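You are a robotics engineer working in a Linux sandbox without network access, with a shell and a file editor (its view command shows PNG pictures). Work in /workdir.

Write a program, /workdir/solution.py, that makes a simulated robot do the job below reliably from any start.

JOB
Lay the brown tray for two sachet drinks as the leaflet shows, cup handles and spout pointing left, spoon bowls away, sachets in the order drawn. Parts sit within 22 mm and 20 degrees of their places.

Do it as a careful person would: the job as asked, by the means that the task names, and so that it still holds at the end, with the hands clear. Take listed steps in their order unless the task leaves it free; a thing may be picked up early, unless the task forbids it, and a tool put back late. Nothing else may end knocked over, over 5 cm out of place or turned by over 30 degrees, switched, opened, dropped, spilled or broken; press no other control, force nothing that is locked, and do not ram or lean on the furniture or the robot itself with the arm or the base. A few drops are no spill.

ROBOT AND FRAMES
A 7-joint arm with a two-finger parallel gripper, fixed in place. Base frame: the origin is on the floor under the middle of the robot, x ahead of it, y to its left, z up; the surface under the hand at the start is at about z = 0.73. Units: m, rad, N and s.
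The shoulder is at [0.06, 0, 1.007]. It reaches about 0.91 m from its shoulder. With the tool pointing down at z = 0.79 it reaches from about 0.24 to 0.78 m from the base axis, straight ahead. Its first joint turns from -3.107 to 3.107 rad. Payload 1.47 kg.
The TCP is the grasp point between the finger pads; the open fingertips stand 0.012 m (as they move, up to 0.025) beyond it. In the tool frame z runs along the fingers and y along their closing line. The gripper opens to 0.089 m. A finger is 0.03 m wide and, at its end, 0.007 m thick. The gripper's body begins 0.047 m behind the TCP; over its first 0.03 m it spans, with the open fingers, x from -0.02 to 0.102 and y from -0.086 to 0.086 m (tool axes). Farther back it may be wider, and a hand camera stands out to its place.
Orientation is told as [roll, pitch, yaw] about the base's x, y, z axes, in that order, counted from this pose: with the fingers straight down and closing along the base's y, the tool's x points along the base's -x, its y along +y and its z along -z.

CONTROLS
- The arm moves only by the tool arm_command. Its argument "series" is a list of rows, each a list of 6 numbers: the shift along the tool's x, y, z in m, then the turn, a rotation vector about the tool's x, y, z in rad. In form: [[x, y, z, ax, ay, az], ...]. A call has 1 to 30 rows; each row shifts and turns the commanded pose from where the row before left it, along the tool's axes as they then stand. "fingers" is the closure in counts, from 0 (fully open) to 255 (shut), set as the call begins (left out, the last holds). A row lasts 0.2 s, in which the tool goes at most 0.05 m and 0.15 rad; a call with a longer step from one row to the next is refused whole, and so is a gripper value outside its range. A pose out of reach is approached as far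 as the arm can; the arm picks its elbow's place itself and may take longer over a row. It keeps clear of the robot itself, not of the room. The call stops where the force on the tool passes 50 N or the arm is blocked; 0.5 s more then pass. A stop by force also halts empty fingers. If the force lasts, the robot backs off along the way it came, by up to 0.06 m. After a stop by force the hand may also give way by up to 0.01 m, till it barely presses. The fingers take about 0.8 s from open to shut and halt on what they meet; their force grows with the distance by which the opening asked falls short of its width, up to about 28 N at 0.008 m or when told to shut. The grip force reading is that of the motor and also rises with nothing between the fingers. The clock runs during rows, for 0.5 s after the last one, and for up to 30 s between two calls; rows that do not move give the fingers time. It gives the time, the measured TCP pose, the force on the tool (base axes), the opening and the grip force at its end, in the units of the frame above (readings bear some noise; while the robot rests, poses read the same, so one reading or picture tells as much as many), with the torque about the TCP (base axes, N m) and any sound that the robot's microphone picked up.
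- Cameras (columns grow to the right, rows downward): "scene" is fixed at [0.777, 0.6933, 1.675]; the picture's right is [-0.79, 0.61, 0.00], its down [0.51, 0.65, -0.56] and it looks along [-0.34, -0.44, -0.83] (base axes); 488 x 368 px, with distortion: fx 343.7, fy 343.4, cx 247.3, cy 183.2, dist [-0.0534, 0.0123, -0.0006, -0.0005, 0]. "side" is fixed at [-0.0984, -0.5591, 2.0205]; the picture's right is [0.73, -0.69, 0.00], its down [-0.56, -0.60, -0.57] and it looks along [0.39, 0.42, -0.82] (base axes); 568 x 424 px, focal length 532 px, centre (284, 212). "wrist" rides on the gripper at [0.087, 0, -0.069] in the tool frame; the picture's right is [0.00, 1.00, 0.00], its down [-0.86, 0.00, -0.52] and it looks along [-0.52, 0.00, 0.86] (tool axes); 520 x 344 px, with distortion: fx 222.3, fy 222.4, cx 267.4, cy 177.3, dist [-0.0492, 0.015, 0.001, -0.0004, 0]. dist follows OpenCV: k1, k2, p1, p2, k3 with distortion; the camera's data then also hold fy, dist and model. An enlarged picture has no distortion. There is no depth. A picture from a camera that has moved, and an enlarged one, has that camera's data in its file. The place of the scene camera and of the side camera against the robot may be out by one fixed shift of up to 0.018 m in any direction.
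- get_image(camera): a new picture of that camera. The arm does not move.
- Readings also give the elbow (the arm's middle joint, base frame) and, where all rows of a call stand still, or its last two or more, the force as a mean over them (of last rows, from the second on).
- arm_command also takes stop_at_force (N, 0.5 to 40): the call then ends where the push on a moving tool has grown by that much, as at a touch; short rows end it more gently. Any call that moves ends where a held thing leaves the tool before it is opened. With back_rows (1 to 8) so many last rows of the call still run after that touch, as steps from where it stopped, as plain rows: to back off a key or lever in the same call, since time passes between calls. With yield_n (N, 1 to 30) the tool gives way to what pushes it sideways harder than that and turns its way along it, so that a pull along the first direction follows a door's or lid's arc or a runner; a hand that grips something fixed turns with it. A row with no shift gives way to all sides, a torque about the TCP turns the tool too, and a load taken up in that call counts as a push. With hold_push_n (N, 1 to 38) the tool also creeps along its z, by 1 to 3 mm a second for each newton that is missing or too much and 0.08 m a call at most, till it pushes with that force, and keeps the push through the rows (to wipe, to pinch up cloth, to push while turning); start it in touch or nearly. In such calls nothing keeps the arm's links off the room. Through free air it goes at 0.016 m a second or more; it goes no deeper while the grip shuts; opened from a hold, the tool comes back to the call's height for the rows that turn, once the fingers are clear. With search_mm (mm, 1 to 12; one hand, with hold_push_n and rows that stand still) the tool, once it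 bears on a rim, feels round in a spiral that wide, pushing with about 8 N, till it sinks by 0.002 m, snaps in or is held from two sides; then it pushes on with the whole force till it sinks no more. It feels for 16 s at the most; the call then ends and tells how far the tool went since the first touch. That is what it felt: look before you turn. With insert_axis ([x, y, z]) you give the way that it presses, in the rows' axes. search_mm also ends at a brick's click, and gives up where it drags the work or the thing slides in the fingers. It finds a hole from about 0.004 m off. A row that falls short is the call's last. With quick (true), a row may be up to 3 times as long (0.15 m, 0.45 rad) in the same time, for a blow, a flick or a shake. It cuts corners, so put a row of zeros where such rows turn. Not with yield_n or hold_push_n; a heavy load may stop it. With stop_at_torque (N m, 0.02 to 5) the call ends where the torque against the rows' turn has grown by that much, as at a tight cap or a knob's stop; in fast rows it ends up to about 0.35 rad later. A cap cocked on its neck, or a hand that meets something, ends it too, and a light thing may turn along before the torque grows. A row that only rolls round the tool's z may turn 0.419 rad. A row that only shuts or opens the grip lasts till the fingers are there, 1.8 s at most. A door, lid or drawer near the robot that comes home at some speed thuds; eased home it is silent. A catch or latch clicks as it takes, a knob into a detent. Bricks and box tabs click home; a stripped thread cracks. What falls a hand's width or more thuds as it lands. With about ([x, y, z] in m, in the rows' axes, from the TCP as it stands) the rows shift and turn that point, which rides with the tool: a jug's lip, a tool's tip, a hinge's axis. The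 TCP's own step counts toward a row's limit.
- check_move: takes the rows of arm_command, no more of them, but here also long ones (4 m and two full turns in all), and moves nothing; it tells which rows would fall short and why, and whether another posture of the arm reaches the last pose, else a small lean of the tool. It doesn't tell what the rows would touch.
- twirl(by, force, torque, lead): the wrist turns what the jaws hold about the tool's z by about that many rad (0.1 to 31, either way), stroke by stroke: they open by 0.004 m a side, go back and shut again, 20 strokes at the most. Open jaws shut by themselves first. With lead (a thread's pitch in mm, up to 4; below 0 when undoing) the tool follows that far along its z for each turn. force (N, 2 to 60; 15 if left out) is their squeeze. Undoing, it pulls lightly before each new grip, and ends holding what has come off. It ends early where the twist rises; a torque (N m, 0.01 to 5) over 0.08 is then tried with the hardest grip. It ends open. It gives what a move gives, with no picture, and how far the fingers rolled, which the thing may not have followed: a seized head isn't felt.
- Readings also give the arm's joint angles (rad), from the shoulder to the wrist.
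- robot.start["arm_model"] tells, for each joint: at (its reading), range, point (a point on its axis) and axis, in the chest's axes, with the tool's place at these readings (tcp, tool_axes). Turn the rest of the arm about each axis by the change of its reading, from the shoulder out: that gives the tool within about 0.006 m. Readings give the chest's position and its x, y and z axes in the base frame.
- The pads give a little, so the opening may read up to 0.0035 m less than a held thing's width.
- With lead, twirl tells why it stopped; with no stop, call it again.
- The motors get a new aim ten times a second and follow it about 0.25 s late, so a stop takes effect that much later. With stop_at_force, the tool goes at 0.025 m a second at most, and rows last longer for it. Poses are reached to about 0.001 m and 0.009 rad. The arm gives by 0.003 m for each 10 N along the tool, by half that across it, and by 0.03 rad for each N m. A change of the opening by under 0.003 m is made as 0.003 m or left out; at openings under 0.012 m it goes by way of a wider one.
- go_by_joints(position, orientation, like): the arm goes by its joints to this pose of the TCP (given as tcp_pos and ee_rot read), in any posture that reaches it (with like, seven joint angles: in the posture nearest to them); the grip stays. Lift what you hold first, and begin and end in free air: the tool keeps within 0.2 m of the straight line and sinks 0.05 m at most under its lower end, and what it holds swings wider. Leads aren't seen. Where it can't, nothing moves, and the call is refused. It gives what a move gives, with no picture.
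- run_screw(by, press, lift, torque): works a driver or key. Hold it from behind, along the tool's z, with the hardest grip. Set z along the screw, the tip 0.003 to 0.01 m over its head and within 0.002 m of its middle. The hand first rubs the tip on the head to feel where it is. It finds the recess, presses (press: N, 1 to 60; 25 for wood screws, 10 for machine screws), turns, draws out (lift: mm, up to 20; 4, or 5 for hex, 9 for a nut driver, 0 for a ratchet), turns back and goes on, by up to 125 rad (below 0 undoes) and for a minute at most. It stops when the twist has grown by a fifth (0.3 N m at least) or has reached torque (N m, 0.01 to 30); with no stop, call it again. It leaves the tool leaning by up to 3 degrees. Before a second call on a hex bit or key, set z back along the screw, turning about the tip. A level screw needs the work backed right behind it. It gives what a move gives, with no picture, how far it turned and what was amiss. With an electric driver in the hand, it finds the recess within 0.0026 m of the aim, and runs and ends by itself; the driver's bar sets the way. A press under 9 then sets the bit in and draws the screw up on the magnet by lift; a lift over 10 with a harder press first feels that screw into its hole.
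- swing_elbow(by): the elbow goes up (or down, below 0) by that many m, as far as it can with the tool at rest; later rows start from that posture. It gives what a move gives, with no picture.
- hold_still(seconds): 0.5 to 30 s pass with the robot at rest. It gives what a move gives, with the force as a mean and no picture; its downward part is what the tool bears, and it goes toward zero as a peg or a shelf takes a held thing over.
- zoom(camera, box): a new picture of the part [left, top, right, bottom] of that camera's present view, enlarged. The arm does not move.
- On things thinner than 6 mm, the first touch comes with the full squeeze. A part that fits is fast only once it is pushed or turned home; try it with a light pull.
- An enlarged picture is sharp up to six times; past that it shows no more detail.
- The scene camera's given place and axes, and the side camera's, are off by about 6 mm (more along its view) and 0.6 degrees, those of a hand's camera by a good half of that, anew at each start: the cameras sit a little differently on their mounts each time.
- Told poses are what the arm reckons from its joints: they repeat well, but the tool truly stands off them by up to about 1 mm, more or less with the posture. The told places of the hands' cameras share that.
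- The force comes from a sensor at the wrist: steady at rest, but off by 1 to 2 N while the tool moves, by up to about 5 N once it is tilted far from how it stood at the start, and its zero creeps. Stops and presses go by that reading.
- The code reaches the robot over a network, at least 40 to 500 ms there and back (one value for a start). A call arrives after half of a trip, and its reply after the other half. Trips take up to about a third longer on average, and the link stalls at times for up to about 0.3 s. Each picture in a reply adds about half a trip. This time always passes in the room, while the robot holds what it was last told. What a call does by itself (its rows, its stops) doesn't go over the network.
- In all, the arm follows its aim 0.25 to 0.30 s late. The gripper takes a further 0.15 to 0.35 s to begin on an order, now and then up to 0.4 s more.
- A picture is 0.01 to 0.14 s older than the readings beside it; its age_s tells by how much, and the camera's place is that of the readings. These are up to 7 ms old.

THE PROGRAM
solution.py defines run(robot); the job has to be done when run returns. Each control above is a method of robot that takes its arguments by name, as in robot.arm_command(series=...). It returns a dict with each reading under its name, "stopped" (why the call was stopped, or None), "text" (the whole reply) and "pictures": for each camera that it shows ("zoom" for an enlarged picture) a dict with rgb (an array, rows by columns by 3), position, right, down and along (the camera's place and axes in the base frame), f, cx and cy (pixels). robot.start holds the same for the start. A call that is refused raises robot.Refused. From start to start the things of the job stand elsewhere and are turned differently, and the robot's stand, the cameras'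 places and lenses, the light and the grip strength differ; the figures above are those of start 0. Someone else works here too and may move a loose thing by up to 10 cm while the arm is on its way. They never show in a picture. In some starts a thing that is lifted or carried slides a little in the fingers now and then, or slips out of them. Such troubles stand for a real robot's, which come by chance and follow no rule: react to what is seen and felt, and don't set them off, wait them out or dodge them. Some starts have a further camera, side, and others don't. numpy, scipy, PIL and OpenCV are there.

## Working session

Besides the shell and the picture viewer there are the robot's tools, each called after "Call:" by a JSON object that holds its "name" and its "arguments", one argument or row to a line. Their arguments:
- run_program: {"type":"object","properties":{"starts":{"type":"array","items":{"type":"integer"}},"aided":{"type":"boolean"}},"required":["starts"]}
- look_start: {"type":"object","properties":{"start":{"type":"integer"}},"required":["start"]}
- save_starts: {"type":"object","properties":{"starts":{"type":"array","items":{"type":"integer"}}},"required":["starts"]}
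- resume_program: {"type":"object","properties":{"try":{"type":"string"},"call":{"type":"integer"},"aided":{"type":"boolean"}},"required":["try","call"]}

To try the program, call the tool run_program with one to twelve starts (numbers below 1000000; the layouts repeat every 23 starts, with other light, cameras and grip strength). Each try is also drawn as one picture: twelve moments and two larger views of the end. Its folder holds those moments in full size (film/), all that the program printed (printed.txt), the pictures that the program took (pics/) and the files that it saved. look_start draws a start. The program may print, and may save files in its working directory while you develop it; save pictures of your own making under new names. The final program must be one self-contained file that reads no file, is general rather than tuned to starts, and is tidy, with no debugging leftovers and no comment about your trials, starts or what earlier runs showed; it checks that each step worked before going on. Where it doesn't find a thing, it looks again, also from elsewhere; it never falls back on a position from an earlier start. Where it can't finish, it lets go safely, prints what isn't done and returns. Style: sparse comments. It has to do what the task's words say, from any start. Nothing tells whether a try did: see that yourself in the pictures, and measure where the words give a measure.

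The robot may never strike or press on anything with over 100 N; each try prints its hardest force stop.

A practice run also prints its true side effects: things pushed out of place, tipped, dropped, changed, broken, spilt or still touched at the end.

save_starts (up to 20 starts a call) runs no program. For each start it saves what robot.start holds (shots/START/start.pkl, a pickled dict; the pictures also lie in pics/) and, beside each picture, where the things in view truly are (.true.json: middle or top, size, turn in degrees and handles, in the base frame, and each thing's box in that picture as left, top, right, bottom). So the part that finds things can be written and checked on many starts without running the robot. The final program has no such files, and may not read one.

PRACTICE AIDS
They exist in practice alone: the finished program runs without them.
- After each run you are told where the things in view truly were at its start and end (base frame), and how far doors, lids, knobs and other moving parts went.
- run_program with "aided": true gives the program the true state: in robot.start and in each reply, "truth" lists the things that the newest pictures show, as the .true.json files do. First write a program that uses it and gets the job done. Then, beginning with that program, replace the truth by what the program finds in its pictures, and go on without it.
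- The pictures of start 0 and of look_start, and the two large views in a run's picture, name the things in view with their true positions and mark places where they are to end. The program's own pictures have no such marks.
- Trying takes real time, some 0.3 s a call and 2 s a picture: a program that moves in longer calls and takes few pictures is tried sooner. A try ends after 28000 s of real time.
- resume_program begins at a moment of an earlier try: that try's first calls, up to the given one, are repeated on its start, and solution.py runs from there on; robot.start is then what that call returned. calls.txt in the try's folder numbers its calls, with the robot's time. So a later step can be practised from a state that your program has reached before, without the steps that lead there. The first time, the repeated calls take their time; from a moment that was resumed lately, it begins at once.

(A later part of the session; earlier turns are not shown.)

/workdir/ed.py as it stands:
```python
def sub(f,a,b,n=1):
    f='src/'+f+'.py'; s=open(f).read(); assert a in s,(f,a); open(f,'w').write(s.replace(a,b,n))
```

Call:
{"name": "run_program", "arguments": {
  "starts": [809,701],
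  "aided": true
}}

```text
start 809: the program ran to its end; ended at 1464 s after 883 calls; force stops 0; side effects: none; picture: runs/059_start809/film.png
truly, at the start (base frame, m): serving tray middle [0.455, -0.069, 0.74], turned -88.0 degrees; saucer middle [0.303, 0.314, 0.739], turned -101.0 degrees; cup middle [0.476, 0.242, 0.76], turned -18.0 degrees; spoon middle [0.48, 0.369, 0.809], turned -158.0 degrees; saucer middle [0.291, -0.44, 0.739], turned -101.0 degrees; cup middle [0.451, -0.395, 0.76], turned 77.0 degrees; spoon middle [0.482, 0.39, 0.809], turned 139.0 degrees; sachet rack middle [0.56, -0.532, 0.746], turned -171.0 degrees; orange sachet middle [0.646, -0.375, 0.775], turned -90.0 degrees; lemon sachet middle [0.582, -0.375, 0.775], turned -90.0 degrees; berry sachet middle [0.614, -0.375, 0.775], turned -90.0 degrees; hot water pot middle [0.65, 0.363, 0.776], turned 150.0 degrees; pot lid middle [0.284, 0.511, 0.743], turned 62.0 degrees; sugar bowl middle [0.665, -0.505, 0.757], turned -66.0 degrees; sugar lid middle [0.308, -0.593, 0.743], turned -54.0 degrees; spoon pot middle [0.495, 0.379, 0.78], turned -93.0 degrees
truly, at the end (base frame, m): serving tray middle [0.455, -0.069, 0.74], turned -88.0 degrees; saucer middle [0.303, 0.314, 0.739], turned -101.0 degrees; cup middle [0.476, 0.242, 0.76], turned -18.0 degrees; spoon middle [0.48, 0.369, 0.809], turned -158.0 degrees; saucer middle [0.291, -0.44, 0.739], turned -101.0 degrees; cup middle [0.451, -0.395, 0.76], turned 77.0 degrees; spoon middle [0.482, 0.39, 0.809], turned 139.0 degrees; sachet rack middle [0.56, -0.532, 0.746], turned -171.0 degrees; orange sachet middle [0.646, -0.375, 0.775], turned -90.0 degrees; lemon sachet middle [0.582, -0.375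, 0.775], turned -90.0 degrees; berry sachet middle [0.614, -0.375, 0.775], turned -90.0 degrees; hot water pot middle [0.547, -0.099, 0.781], turned -87.0 degrees; pot lid middle [0.546, -0.097, 0.834], turned -2.0 degrees; sugar bowl middle [0.563, -0.226, 0.762], turned -65.0 degrees; sugar lid middle [0.561, -0.224, 0.801], turned -17.0 degrees; leaflet middle [0.746, -0.11, 0.863], turned -94.0 degrees
truly, parts that move: light switch rocker turns from -7 (shut) to 7 (open) degrees: 7 at the start, 7 to 7 on the way, 7 at the end
   seat [3.8 3.8 3.3 3.4 2.5 2.5] xy [ 3.6 -1.9]
RESULT pot lid off [-3.7  0.1] true rel [-0.8 -0.3 86. ] tilt 0 base moved [-0.2 -0.5] sits True seen tilt 0
   seat [4.3 4.5 4.2 4.1 3.7 0.3] xy [-1.4 -3.9]
RESULT pot lid off [3.2 2.2] true rel [ 1.2 -0.3 86. ] tilt 0 base moved [-0.   0.1] sits True seen tilt 0
   seat [ 4.1  4.  -0.4] xy [-0.7 -2. ]
RESULT pot lid off [-0.6  3. ] true rel [-0.7  0.7 86. ] tilt 0 base moved [0.  1.2] sits True seen tilt 0
   seat [0.6] xy [-0.  0.]
RESULT pot lid off [-2.  -1.7] true rel [-0.6 -1.3 86. ] tilt 0 base moved [-0.4  0.1] sits True seen tilt 0
   seat [4.3 4.9 3.6 3.3 3.3 4.6] xy [0.5 1.4]
pot lid the pot lid is nowhere to be seen
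pot lid the pot lid is nowhere to be seen
pot lid the pot lid is nowhere to be seen
   seat [6.4 5.3 6.7 6.9 7.  7. ] xy [1.7 4.1]
pot lid the pot lid is nowhere to be seen
   seat [1.7 1.1] xy [ 0.6 -1.1]
RESULT pot lid off [-1.4 -3.1] true rel [-0.8 -1.3 86. ] tilt 0 base moved [-0.4 -1.8] sits True seen tilt 0
   seat [0.2] xy [ 0.3 -0.3]
RESULT pot lid off [ 0.2 -3.2] true rel [-0.8 -2.3 86. ] tilt 0 base moved [ 0.  -0.9] sits True seen tilt 0
   seat [5.4 4.1 1. ] xy [-1.1  0.3]
RESULT sugar lid off [-0.7  2.8] true rel [ 1.  1. 49.] tilt 0 base moved [-2.4  2.7] sits True seen tilt 0
   seat [0.8] xy [-0.2  0.4]
RESULT sugar lid off [1.  2.5] true rel [ 0.  1. 49.] tilt 0 base moved [0.3 2.2] sits True seen tilt 0
   seat [-0.1] xy [-0.1  0.5]
RESULT sugar lid off [ 1.9 -3.2] true rel [ 1. -1. 49.] tilt 0 base moved [ 0.6 -1.2] sits True seen tilt 0
   seat [-0.2] xy [-0.1  0.3]
RESULT sugar lid off [ 1.9 -2.8] true rel [ 1. -1. 49.] tilt 0 base moved [ 1.3 -0.9] sits True seen tilt 0
   seat [5.5 5.  5.1 5.1 4.8 4.7] xy [-4.  -0.6]
RESULT sugar lid off [0.4 3.4] true rel [-2.  2. 45.] tilt 11 base moved [-1.7 -0.6] sits False seen tilt 12
The tray is laid.
t 1464 calls 883 pics 313 cpu 348 real 915

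start 701: the program ran to its end; ended at 1501 s after 806 calls; force stops 0; side effects: none; picture: runs/059_start701/film.png
truly, at the start (base frame, m): serving tray middle [0.47, -0.06, 0.74], turned -90.0 degrees; saucer middle [0.338, 0.295, 0.739], turned -86.0 degrees; cup middle [0.571, 0.282, 0.76], turned -2.0 degrees; spoon middle [0.529, 0.402, 0.809], turned -177.0 degrees; saucer middle [0.339, -0.412, 0.739], turned -5.0 degrees; cup middle [0.488, -0.374, 0.76], turned 96.0 degrees; spoon middle [0.538, 0.42, 0.809], turned 120.0 degrees; sachet rack middle [0.491, -0.548, 0.746], turned 117.0 degrees; orange sachet middle [0.696, -0.375, 0.775], turned -90.0 degrees; lemon sachet middle [0.632, -0.375, 0.775], turned -90.0 degrees; berry sachet middle [0.664, -0.375, 0.775], turned -90.0 degrees; hot water pot middle [0.704, 0.315, 0.776], turned -75.0 degrees; pot lid middle [0.386, 0.493, 0.743], turned -88.0 degrees; sugar bowl middle [0.676, -0.51, 0.757], turned 6.0 degrees; sugar lid middle [0.326, -0.561, 0.743], turned 56.0 degrees; leaflet middle [0.771, -0.061, 0.863], turned -78.0 degrees
truly, at the end (base frame, m): serving tray middle [0.47, -0.06, 0.74], turned -90.0 degrees; saucer middle [0.338, 0.295, 0.739], turned -86.0 degrees; cup middle [0.571, 0.282, 0.76], turned -2.0 degrees; spoon middle [0.529, 0.402, 0.809], turned -177.0 degrees; saucer middle [0.339, -0.412, 0.739], turned -5.0 degrees; cup middle [0.488, -0.374, 0.76], turned 96.0 degrees; spoon middle [0.538, 0.42, 0.809], turned 120.0 degrees; sachet rack middle [0.491, -0.548, 0.746], turned 117.0 degrees; orange sachet middle [0.696, -0.375, 0.775], turned -90.0 degrees; lemon sachet middle [0.632, -0.375, 0.775], turned -90.0 degrees; berry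 sachet middle [0.664, -0.375, 0.775], turned -90.0 degrees; hot water pot middle [0.561, -0.103, 0.781], turned -90.0 degrees; pot lid middle [0.565, -0.098, 0.838], turned -161.0 degrees; sugar bowl middle [0.571, -0.233, 0.762], turned 36.0 degrees; sugar lid middle [0.572, -0.233, 0.797], turned 86.0 degrees; leaflet middle [0.771, -0.061, 0.863], turned -78.0 degrees
truly, parts that move: light switch rocker turns from -7 (shut) to 7 (open) degrees: 7 at the start, 7 to 7 on the way, 7 at the end
   seat [5.1 1. ] xy [-0.6 -1. ]
RESULT pot lid off [1.7 2.7] true rel [ 1.9  0.7 86. ] tilt 0 base moved [0.5 0.9] sits True seen tilt 0
   seat [5.2 4.9 4.1 4.  3.9 4.2] xy [ 0.1 -0.4]
RESULT pot lid off [-2.8  1.5] true rel [-3.1  0.7 84. ] tilt 7 base moved [-0.2  0.3] sits True seen tilt 0
   seat [4.  3.3 3.5 3.7 3.2 3.1] xy [ 3.5 -2.4]
RESULT pot lid off [-3.4 -0.7] true rel [-3.2 -0.3 85. ] tilt 6 base moved [ 2.1 -2.2] sits True seen tilt 0
   seat [6.2 5.5 6.  4.8 5.7 4.8] xy [-0.6  0.3]
RESULT pot lid off [ 3.7 -0.5] true rel [ 0.8 -0.3 86. ] tilt 0 base moved [ 1.4 -0.3] sits True seen tilt 0
   seat [-0.2] xy [ 0.3 -0. ]
RESULT pot lid off [-0.8 -2.7] true rel [-1.1 -2.3 86. ] tilt 0 base moved [ 0.6 -0.5] sits True seen tilt 0
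   seat [3.  2.8 2.8 6.3 6.4 7.3] xy [ 6.8 -0.4]
pot lid the pot lid is nowhere to be seen
pot lid the pot lid is nowhere to be seen
pot lid the pot lid is nowhere to be seen
pot lid the pot lid is nowhere to be seen
pot lid the pot lid is nowhere to be seen
   seat [-0.3] xy [0.1 0.8]
RESULT sugar lid off [ 1.8 -3.1] true rel [ 0. -1. 49.] tilt 0 base moved [ 1.9 -1.4] sits True seen tilt 0
   seat [-0.2] xy [0.5 0.4]
RESULT sugar lid off [ 2.6 -0.1] true rel [ 1.  0. 49.] tilt 0 base moved [2.3 0.8] sits True seen tilt 0
   seat [0.4] xy [0.5 0.2]
RESULT sugar lid off [-2.4 -2.7] true rel [ 0. -1. 49.] tilt 0 base moved [-1.2 -1.8] sits True seen tilt 0
   seat [6.6 6.9 1. ] xy [0.3 0.4]
RESULT sugar lid off [-0.2 -2.7] true rel [ 0. -1. 49.] tilt 0 base moved [ 0.4 -1.4] sits True seen tilt 0
   seat [0.2] xy [-0.2 -0.6]
RESULT sugar lid off [3.3 1.3] true rel [ 1.  0. 49.] tilt 0 base moved [3.3 0.7] sits True seen tilt 0
The tray is laid.
t 1501 calls 806 pics 295 cpu 337 real 899
```

```bash
cd /workdir && for r in 059_start809 059_start701; do grep -E "first|peck|RESULT|nowhere" runs/$r/log.txt | cut -c1-150 | head -42; echo; done; grep -A12 "seat \[3.  2.8" runs/059_start701/log.txt | cut -c1-200
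```

```text
 294 #188     first [ 2.1 -0.6  3.8] tq [110. -60.  10.]
 298 #191     peck [ 0.9 -1.9  3.8] tq [-20. -60.  20.]
 302 #194     peck [ 2.1 -1.9  3.3] tq [-10. -20.  20.]
 306 #197     peck [ 3.  -1.7  3.4] tq [-10. -10.  20.]
 309 #200     peck [ 4.9 -1.9  2.5] tq [ -10. -120.   30.]
 313 #203     peck [ 3.6 -1.9  2.5] tq [ -20. -120.   20.]
 321 #210 RESULT pot lid off [-3.7  0.1] true rel [-0.8 -0.3 86. ] tilt 0 base moved [-0.2 -0.5] sits True seen tilt 0
 348 #226     first [ 0.4 -0.   4.3] tq [  0. -80.  20.]
 352 #229     peck [1.5 1.1 4.5] tq [  10. -100.   20.]
 355 #232     peck [ 2.1 -0.4  4.2] tq [ 20. -90.  20.]
 359 #235     peck [ 1.6 -2.2  4.1] tq [ 100. -110.   30.]
 362 #238     peck [ 0.5 -2.8  3.7] tq [  70. -170.   20.]
 366 #241     peck [-1.4 -3.9  0.3] tq [-10. -80.  20.]
 373 #248 RESULT pot lid off [3.2 2.2] true rel [ 1.2 -0.3 86. ] tilt 0 base moved [-0.   0.1] sits True seen tilt 0
 399 #264     first [ 0.4 -0.2  4.1] tq [   0. -110.   20.]
 402 #267     peck [-0.6 -1.2  4. ] tq [110. -10.  50.]
 406 #270     peck [-0.7 -2.  -0.4] tq [-20. -70.  20.]
 413 #277 RESULT pot lid off [-0.6  3. ] true rel [-0.7  0.7 86. ] tilt 0 base moved [0.  1.2] sits True seen tilt 0
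 438 #293     first [-0.   0.   0.6] tq [ -20. -100.   10.]
 446 #300 RESULT pot lid off [-2.  -1.7] true rel [-0.6 -1.3 86. ] tilt 0 base moved [-0.4  0.1] sits True seen tilt 0
 472 #316     first [ 0.5 -0.2  4.3] tq [-40. -80.  20.]
 475 #319     peck [0.3 1.7 4.9] tq [ 10. -90.  10.]
 479 #322     peck [-1.1 -0.5  3.6] tq [-80. -80.   0.]
 482 #325     peck [-1.2  1.1  3.3] tq [ 50. -30.  30.]
 486 #328     peck [-0.4  0.2  3.3] tq [-40. -50.  10.]
 489 #331     peck [0.5 1.4 4.6] tq [-10. -60.  20.]
 607 #394 pot lid the pot lid is nowhere to be seen
 735 #458 pot lid the pot lid is nowhere to be seen
 885 #534 pot lid the pot lid is nowhere to be seen
 919 #550     first [ 0.  -0.3  6.4] tq [-10. -80.  10.]
 923 #553     peck [-0.7  0.9  5.3] tq [10. 20. 10.]
 926 #556     peck [0.5 1.2 6.7] tq [  0. -50.  10.]
 930 #559     peck [2.9 0.9 6.9] tq [-20. -30.   0.]
 933 #562     peck [2.2 2.1 7. ] tq [-10. -60.   0.]
 937 #565     peck [1.7 4.1 7. ] tq [  0. -60. -10.]
1057 #632 pot lid the pot lid is nowhere to be seen
1179 #692     first [ 0.1 -0.2  1.7] tq [ 60. -10.   0.]
1183 #695     peck [ 0.6 -1.1  1.1] tq [70.  0.  0.]
1191 #702 RESULT pot lid off [-1.4 -3.1] true rel [-0.8 -1.3 86. ] tilt 0 base moved [-0.4 -1.8] sits True seen tilt 0
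1219 #718     first [ 0.3 -0.3  0.2] tq [180. -90.  10.]
1227 #725 RESULT pot lid off [ 0.2 -3.2] true rel [-0.8 -2.3 86. ] tilt 0 base moved [ 0.  -0.9] sits True seen tilt 0
1256 #741     first [ 0.7 -0.5  5.4] tq [  0. -40.   0.]

 312 #172     first [ 1.2 -0.1  5.1] tq [10.  0. 20.]
 316 #175     peck [-0.6 -1.   1. ] tq [-10.  40.  20.]
 324 #182 RESULT pot lid off [1.7 2.7] true rel [ 1.9  0.7 86. ] tilt 0 base moved [0.5 0.9] sits True seen tilt 0
 354 #198     first [ 0.6 -0.3  5.2] tq [-30. -40.   0.]
 358 #201     peck [-0.2 -1.5  4.9] tq [-10. -10.  10.]
 362 #204     peck [ 1.2 -2.3  4.1] tq [-70.  70.  20.]
 366 #207     peck [ 2.3 -1.3  4. ] tq [  0. -70.  10.]
 370 #210     peck [ 0.9 -1.3  3.9] tq [-20. -40.  10.]
 374 #213     peck [ 0.1 -0.4  4.2] tq [-30. -40. -10.]
 383 #220 RESULT pot lid off [-2.8  1.5] true rel [-3.1  0.7 84. ] tilt 7 base moved [-0.2  0.3] sits True seen tilt 0
 411 #236     first [ 0.7 -1.1  4. ] tq [ 10. -30.  10.]
 415 #239     peck [ 2.  -1.   3.3] tq [20. 30. 10.]
 419 #242     peck [ 2.5 -0.7  3.5] tq [130. 100.  20.]
 423 #245     peck [ 4.1 -0.6  3.7] tq [ 80. -30. -10.]
 427 #248     peck [ 3.8 -2.8  3.2] tq [ -10. -110.  -10.]
 431 #251     peck [ 3.5 -2.4  3.1] tq [  0. -50. -10.]
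 440 #258 RESULT pot lid off [-3.4 -0.7] true rel [-3.2 -0.3 85. ] tilt 6 base moved [ 2.1 -2.2] sits True seen tilt 0
 469 #274     first [0.2 0.3 6.2] tq [ 90. -60.  10.]
 473 #277     peck [ 0.1 -1.3  5.5] tq [-20. -30. -10.]
 478 #280     peck [0.4 0.1 6. ] tq [ 30. -80. -10.]
 482 #283     peck [-1.6 -0.6  4.8] tq [ 40. -50.  10.]
 486 #286     peck [-0.2 -1.4  5.7] tq [-20. -40. -10.]
 490 #289     peck [-0.6  0.3  4.8] tq [ 20. -50.   0.]
 499 #296 RESULT pot lid off [ 3.7 -0.5] true rel [ 0.8 -0.3 86. ] tilt 0 base moved [ 1.4 -0.3] sits True seen tilt 0
 528 #312     first [ 0.3 -0.  -0.2] tq [  20. -100.    0.]
 536 #319 RESULT pot lid off [-0.8 -2.7] true rel [-1.1 -2.3 86. ] tilt 0 base moved [ 0.6 -0.5] sits True seen tilt 0
 565 #335     first [ 0.1 -0.1  3. ] tq [ 20. -10.  10.]
 570 #338     peck [ 2.  -1.1  2.8] tq [ 40.   0. -10.]
 574 #341     peck [ 3.1 -1.7  2.8] tq [20. 50. 10.]
 578 #344     peck [ 3.7 -3.   6.3] tq [-50. -60.   0.]
 582 #347     peck [ 4.6 -1.4  6.4] tq [-30. -60.  10.]
 586 #350     peck [ 6.8 -0.4  7.3] tq [ 10. -70.  10.]
 707 #409 pot lid the pot lid is nowhere to be seen
 852 #474 pot lid the pot lid is nowhere to be seen
 999 #543 pot lid the pot lid is nowhere to be seen
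1144 #608 pot lid the pot lid is nowhere to be seen
1299 #685 pot lid the pot lid is nowhere to be seen
1335 #701     first [ 0.1  0.8 -0.3] tq [-10. -40.  10.]
1343 #708 RESULT sugar lid off [ 1.8 -3.1] true rel [ 0. -1. 49.] tilt 0 base moved [ 1.9 -1.4] sits True seen tilt 0
1372 #724     first [ 0.5  0.4 -0.2] tq [-10. -90.  10.]
1381 #731 RESULT sugar lid off [ 2.6 -0.1] true rel [ 1.  0. 49.] tilt 0 base moved [2.3 0.8] sits True seen tilt 0
1410 #747     first [0.5 0.2 0.4] tq [  30. -100.   10.]

 586 #350    seat [3.  2.8 2.8 6.3 6.4 7.3] xy [ 6.8 -0.4]
 587 #351    set [ 5.4 -0.9  6.7] w 14.7
 594 #357   fit[102] pot lid 0.37 at [562.2 -98.7 821. ] moved [ 3.1 -1.3  0. ] yaw -0 tilt 0 err [-2.8 -0.7  2. ] yaw 0 truetilt 8 cpu 0.1
 598 #361   fit[104] pot lid 0.38 at [564.6 -97.5 825.5] moved [ 5.4 -0.   4.5] yaw -162 tilt 5 err [-0.4  0.5  6.5] yaw 0 truetilt 8 cpu 3.4
 598 #361 SWEEP 0.1 pot lid
 630 #375   fit[111] pot lid 0.42 at [565.1 -98.3 826.8] moved [ -0.5   4.7 -20. ] yaw 61 tilt 6 err [ 0.1 -0.3  7.8] yaw 0 truetilt 8 cpu 3.4
 639 #379   fit[113] pot lid 0.15 at [401.5 691.7 832.4] moved [1.4 3.2 0. ] yaw 149 tilt 26 err [-163.5  789.7   13.4] yaw 0 truetilt 8 cpu 3.2
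 648 #383   fit[115] pot lid 0.16 at [ 661.9 -372.4  798.5] moved [3.5 5.4 0. ] yaw 99 tilt 62 err [  96.9 -274.4  -20.5] yaw 0 truetilt 8 cpu 3.4
 648 #383 SWEEP -0.1 pot lid
 683 #397   fit[122] pot lid 0.42 at [564.9 -98.3 826.5] moved [  3.   -1.4 -17.2] yaw -162 tilt 5 err [-0.1 -0.3  7.5] yaw 0 truetilt 8 cpu 3.1
 690 #401   fit[124] pot lid 0.21 at [ 669.2 -383.   774.5] moved [ 26.2  -6.5 -47.4] yaw -48 tilt 39 err [ 104.2 -285.   -44.5] yaw 0 truetilt 8 cpu 3.4
 698 #405   fit[126] pot lid 0.27 at [ 669.2 -383.7  774.5] moved [ 0.  -0.7  0. ] yaw -48 tilt 39 err [ 104.2 -285.7  -44.5] yaw 0 truetilt 8 cpu 3.7
 707 #409   fit[128] pot lid 0.15 at [ 428.3 -770.7  769.7] moved [-128.4  -89.    39.7] yaw -25 tilt 9 err [-136.7 -672.7  -49.3] yaw 0 truetilt 8 cpu 3.8
```

```bash
cd /workdir && cat rv.py; ls runs/*/shots.pkl | wc -l; python3 - <<'E'
from ed import sub
sub('d_arm', """        self.width, self.torque = reply['width'], np.array(reply['wrist_torque'])
""", """        self.width = reply['width']
""")
E
```

```text
exec(open('vt.py').read())
import warnings; warnings.simplefilter('ignore')
KINDS={k.name:k for k in (TRAY,LEAFLET,BEAKER,HOLDER,SPOON,SAUCER,CUP,POT,POT_LID,BOWL,BOWL_LID,RACK,*SACHETS.values())}
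def run_(name):
    f=sorted(glob.glob(f'runs/{name}/shots.pkl'))[-1]; D=pickle.load(open(f,'rb'))
    return D
def pic(x):
    p=dict(x['pic']); p['rgb']=cv2.imdecode(p.pop('jpg'),1)[...,::-1].copy(); return p
def state(D,i):
    f=D['shots'][i]['fit']; sc=Scene.__new__(Scene); sc.eyes=Eyes(); sc.eyes.mount,sc.eyes.table=f['mount'],f['table']
    sc.things=[Thing(KINDS[n],p,R) for n,p,R in f['things']]; th=sc.things[f['me']]
    vs=[View(pic(x)) for x in D['shots'][i-1:i+1]]
    tr=[t for x in D['shots'][i-1:i+1] for t in truths(x) if t.kind is th.kind]; tr=min(tr,key=lambda t:norm(t.p-f['fit'][0])) if tr else None
    return sc,vs,th,Thing(th.kind,*f['guess']),Thing(th.kind,*f['fit']),tr
def draw(D,i,th=None,both=True):
    sc,vs,_,g,f,tr=state(D,i); out=[]; th=th or f
    for x,v in zip(D['shots'][i-1:i+1],vs):
        im=pic(x)['rgb']; im=np.uint8(255*(im/max(1,np.percentile(im,99.5))).clip(0,1)**0.8)
        for u in sc.eyes.project(v,th.world(th.kind.edges[:,:3])):
            if np.abs(u).max()<2000: cv2.circle(im,(int(round(u[0])),int(round(u[1]))),1,(0,255,0),-1)
        out.append(im)
    return out
def show(items,cols=2,w=520,name='pics/m1.png'):
    ims=[]
    for n,i in items: ims+=draw(run_(n),i)
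    sheet(ims,cols,name,w)
def fits(D,kind): return [i for i,x in enumerate(D['shots']) if 'fit' in x and kind in x['fit']['kind']]
170
```

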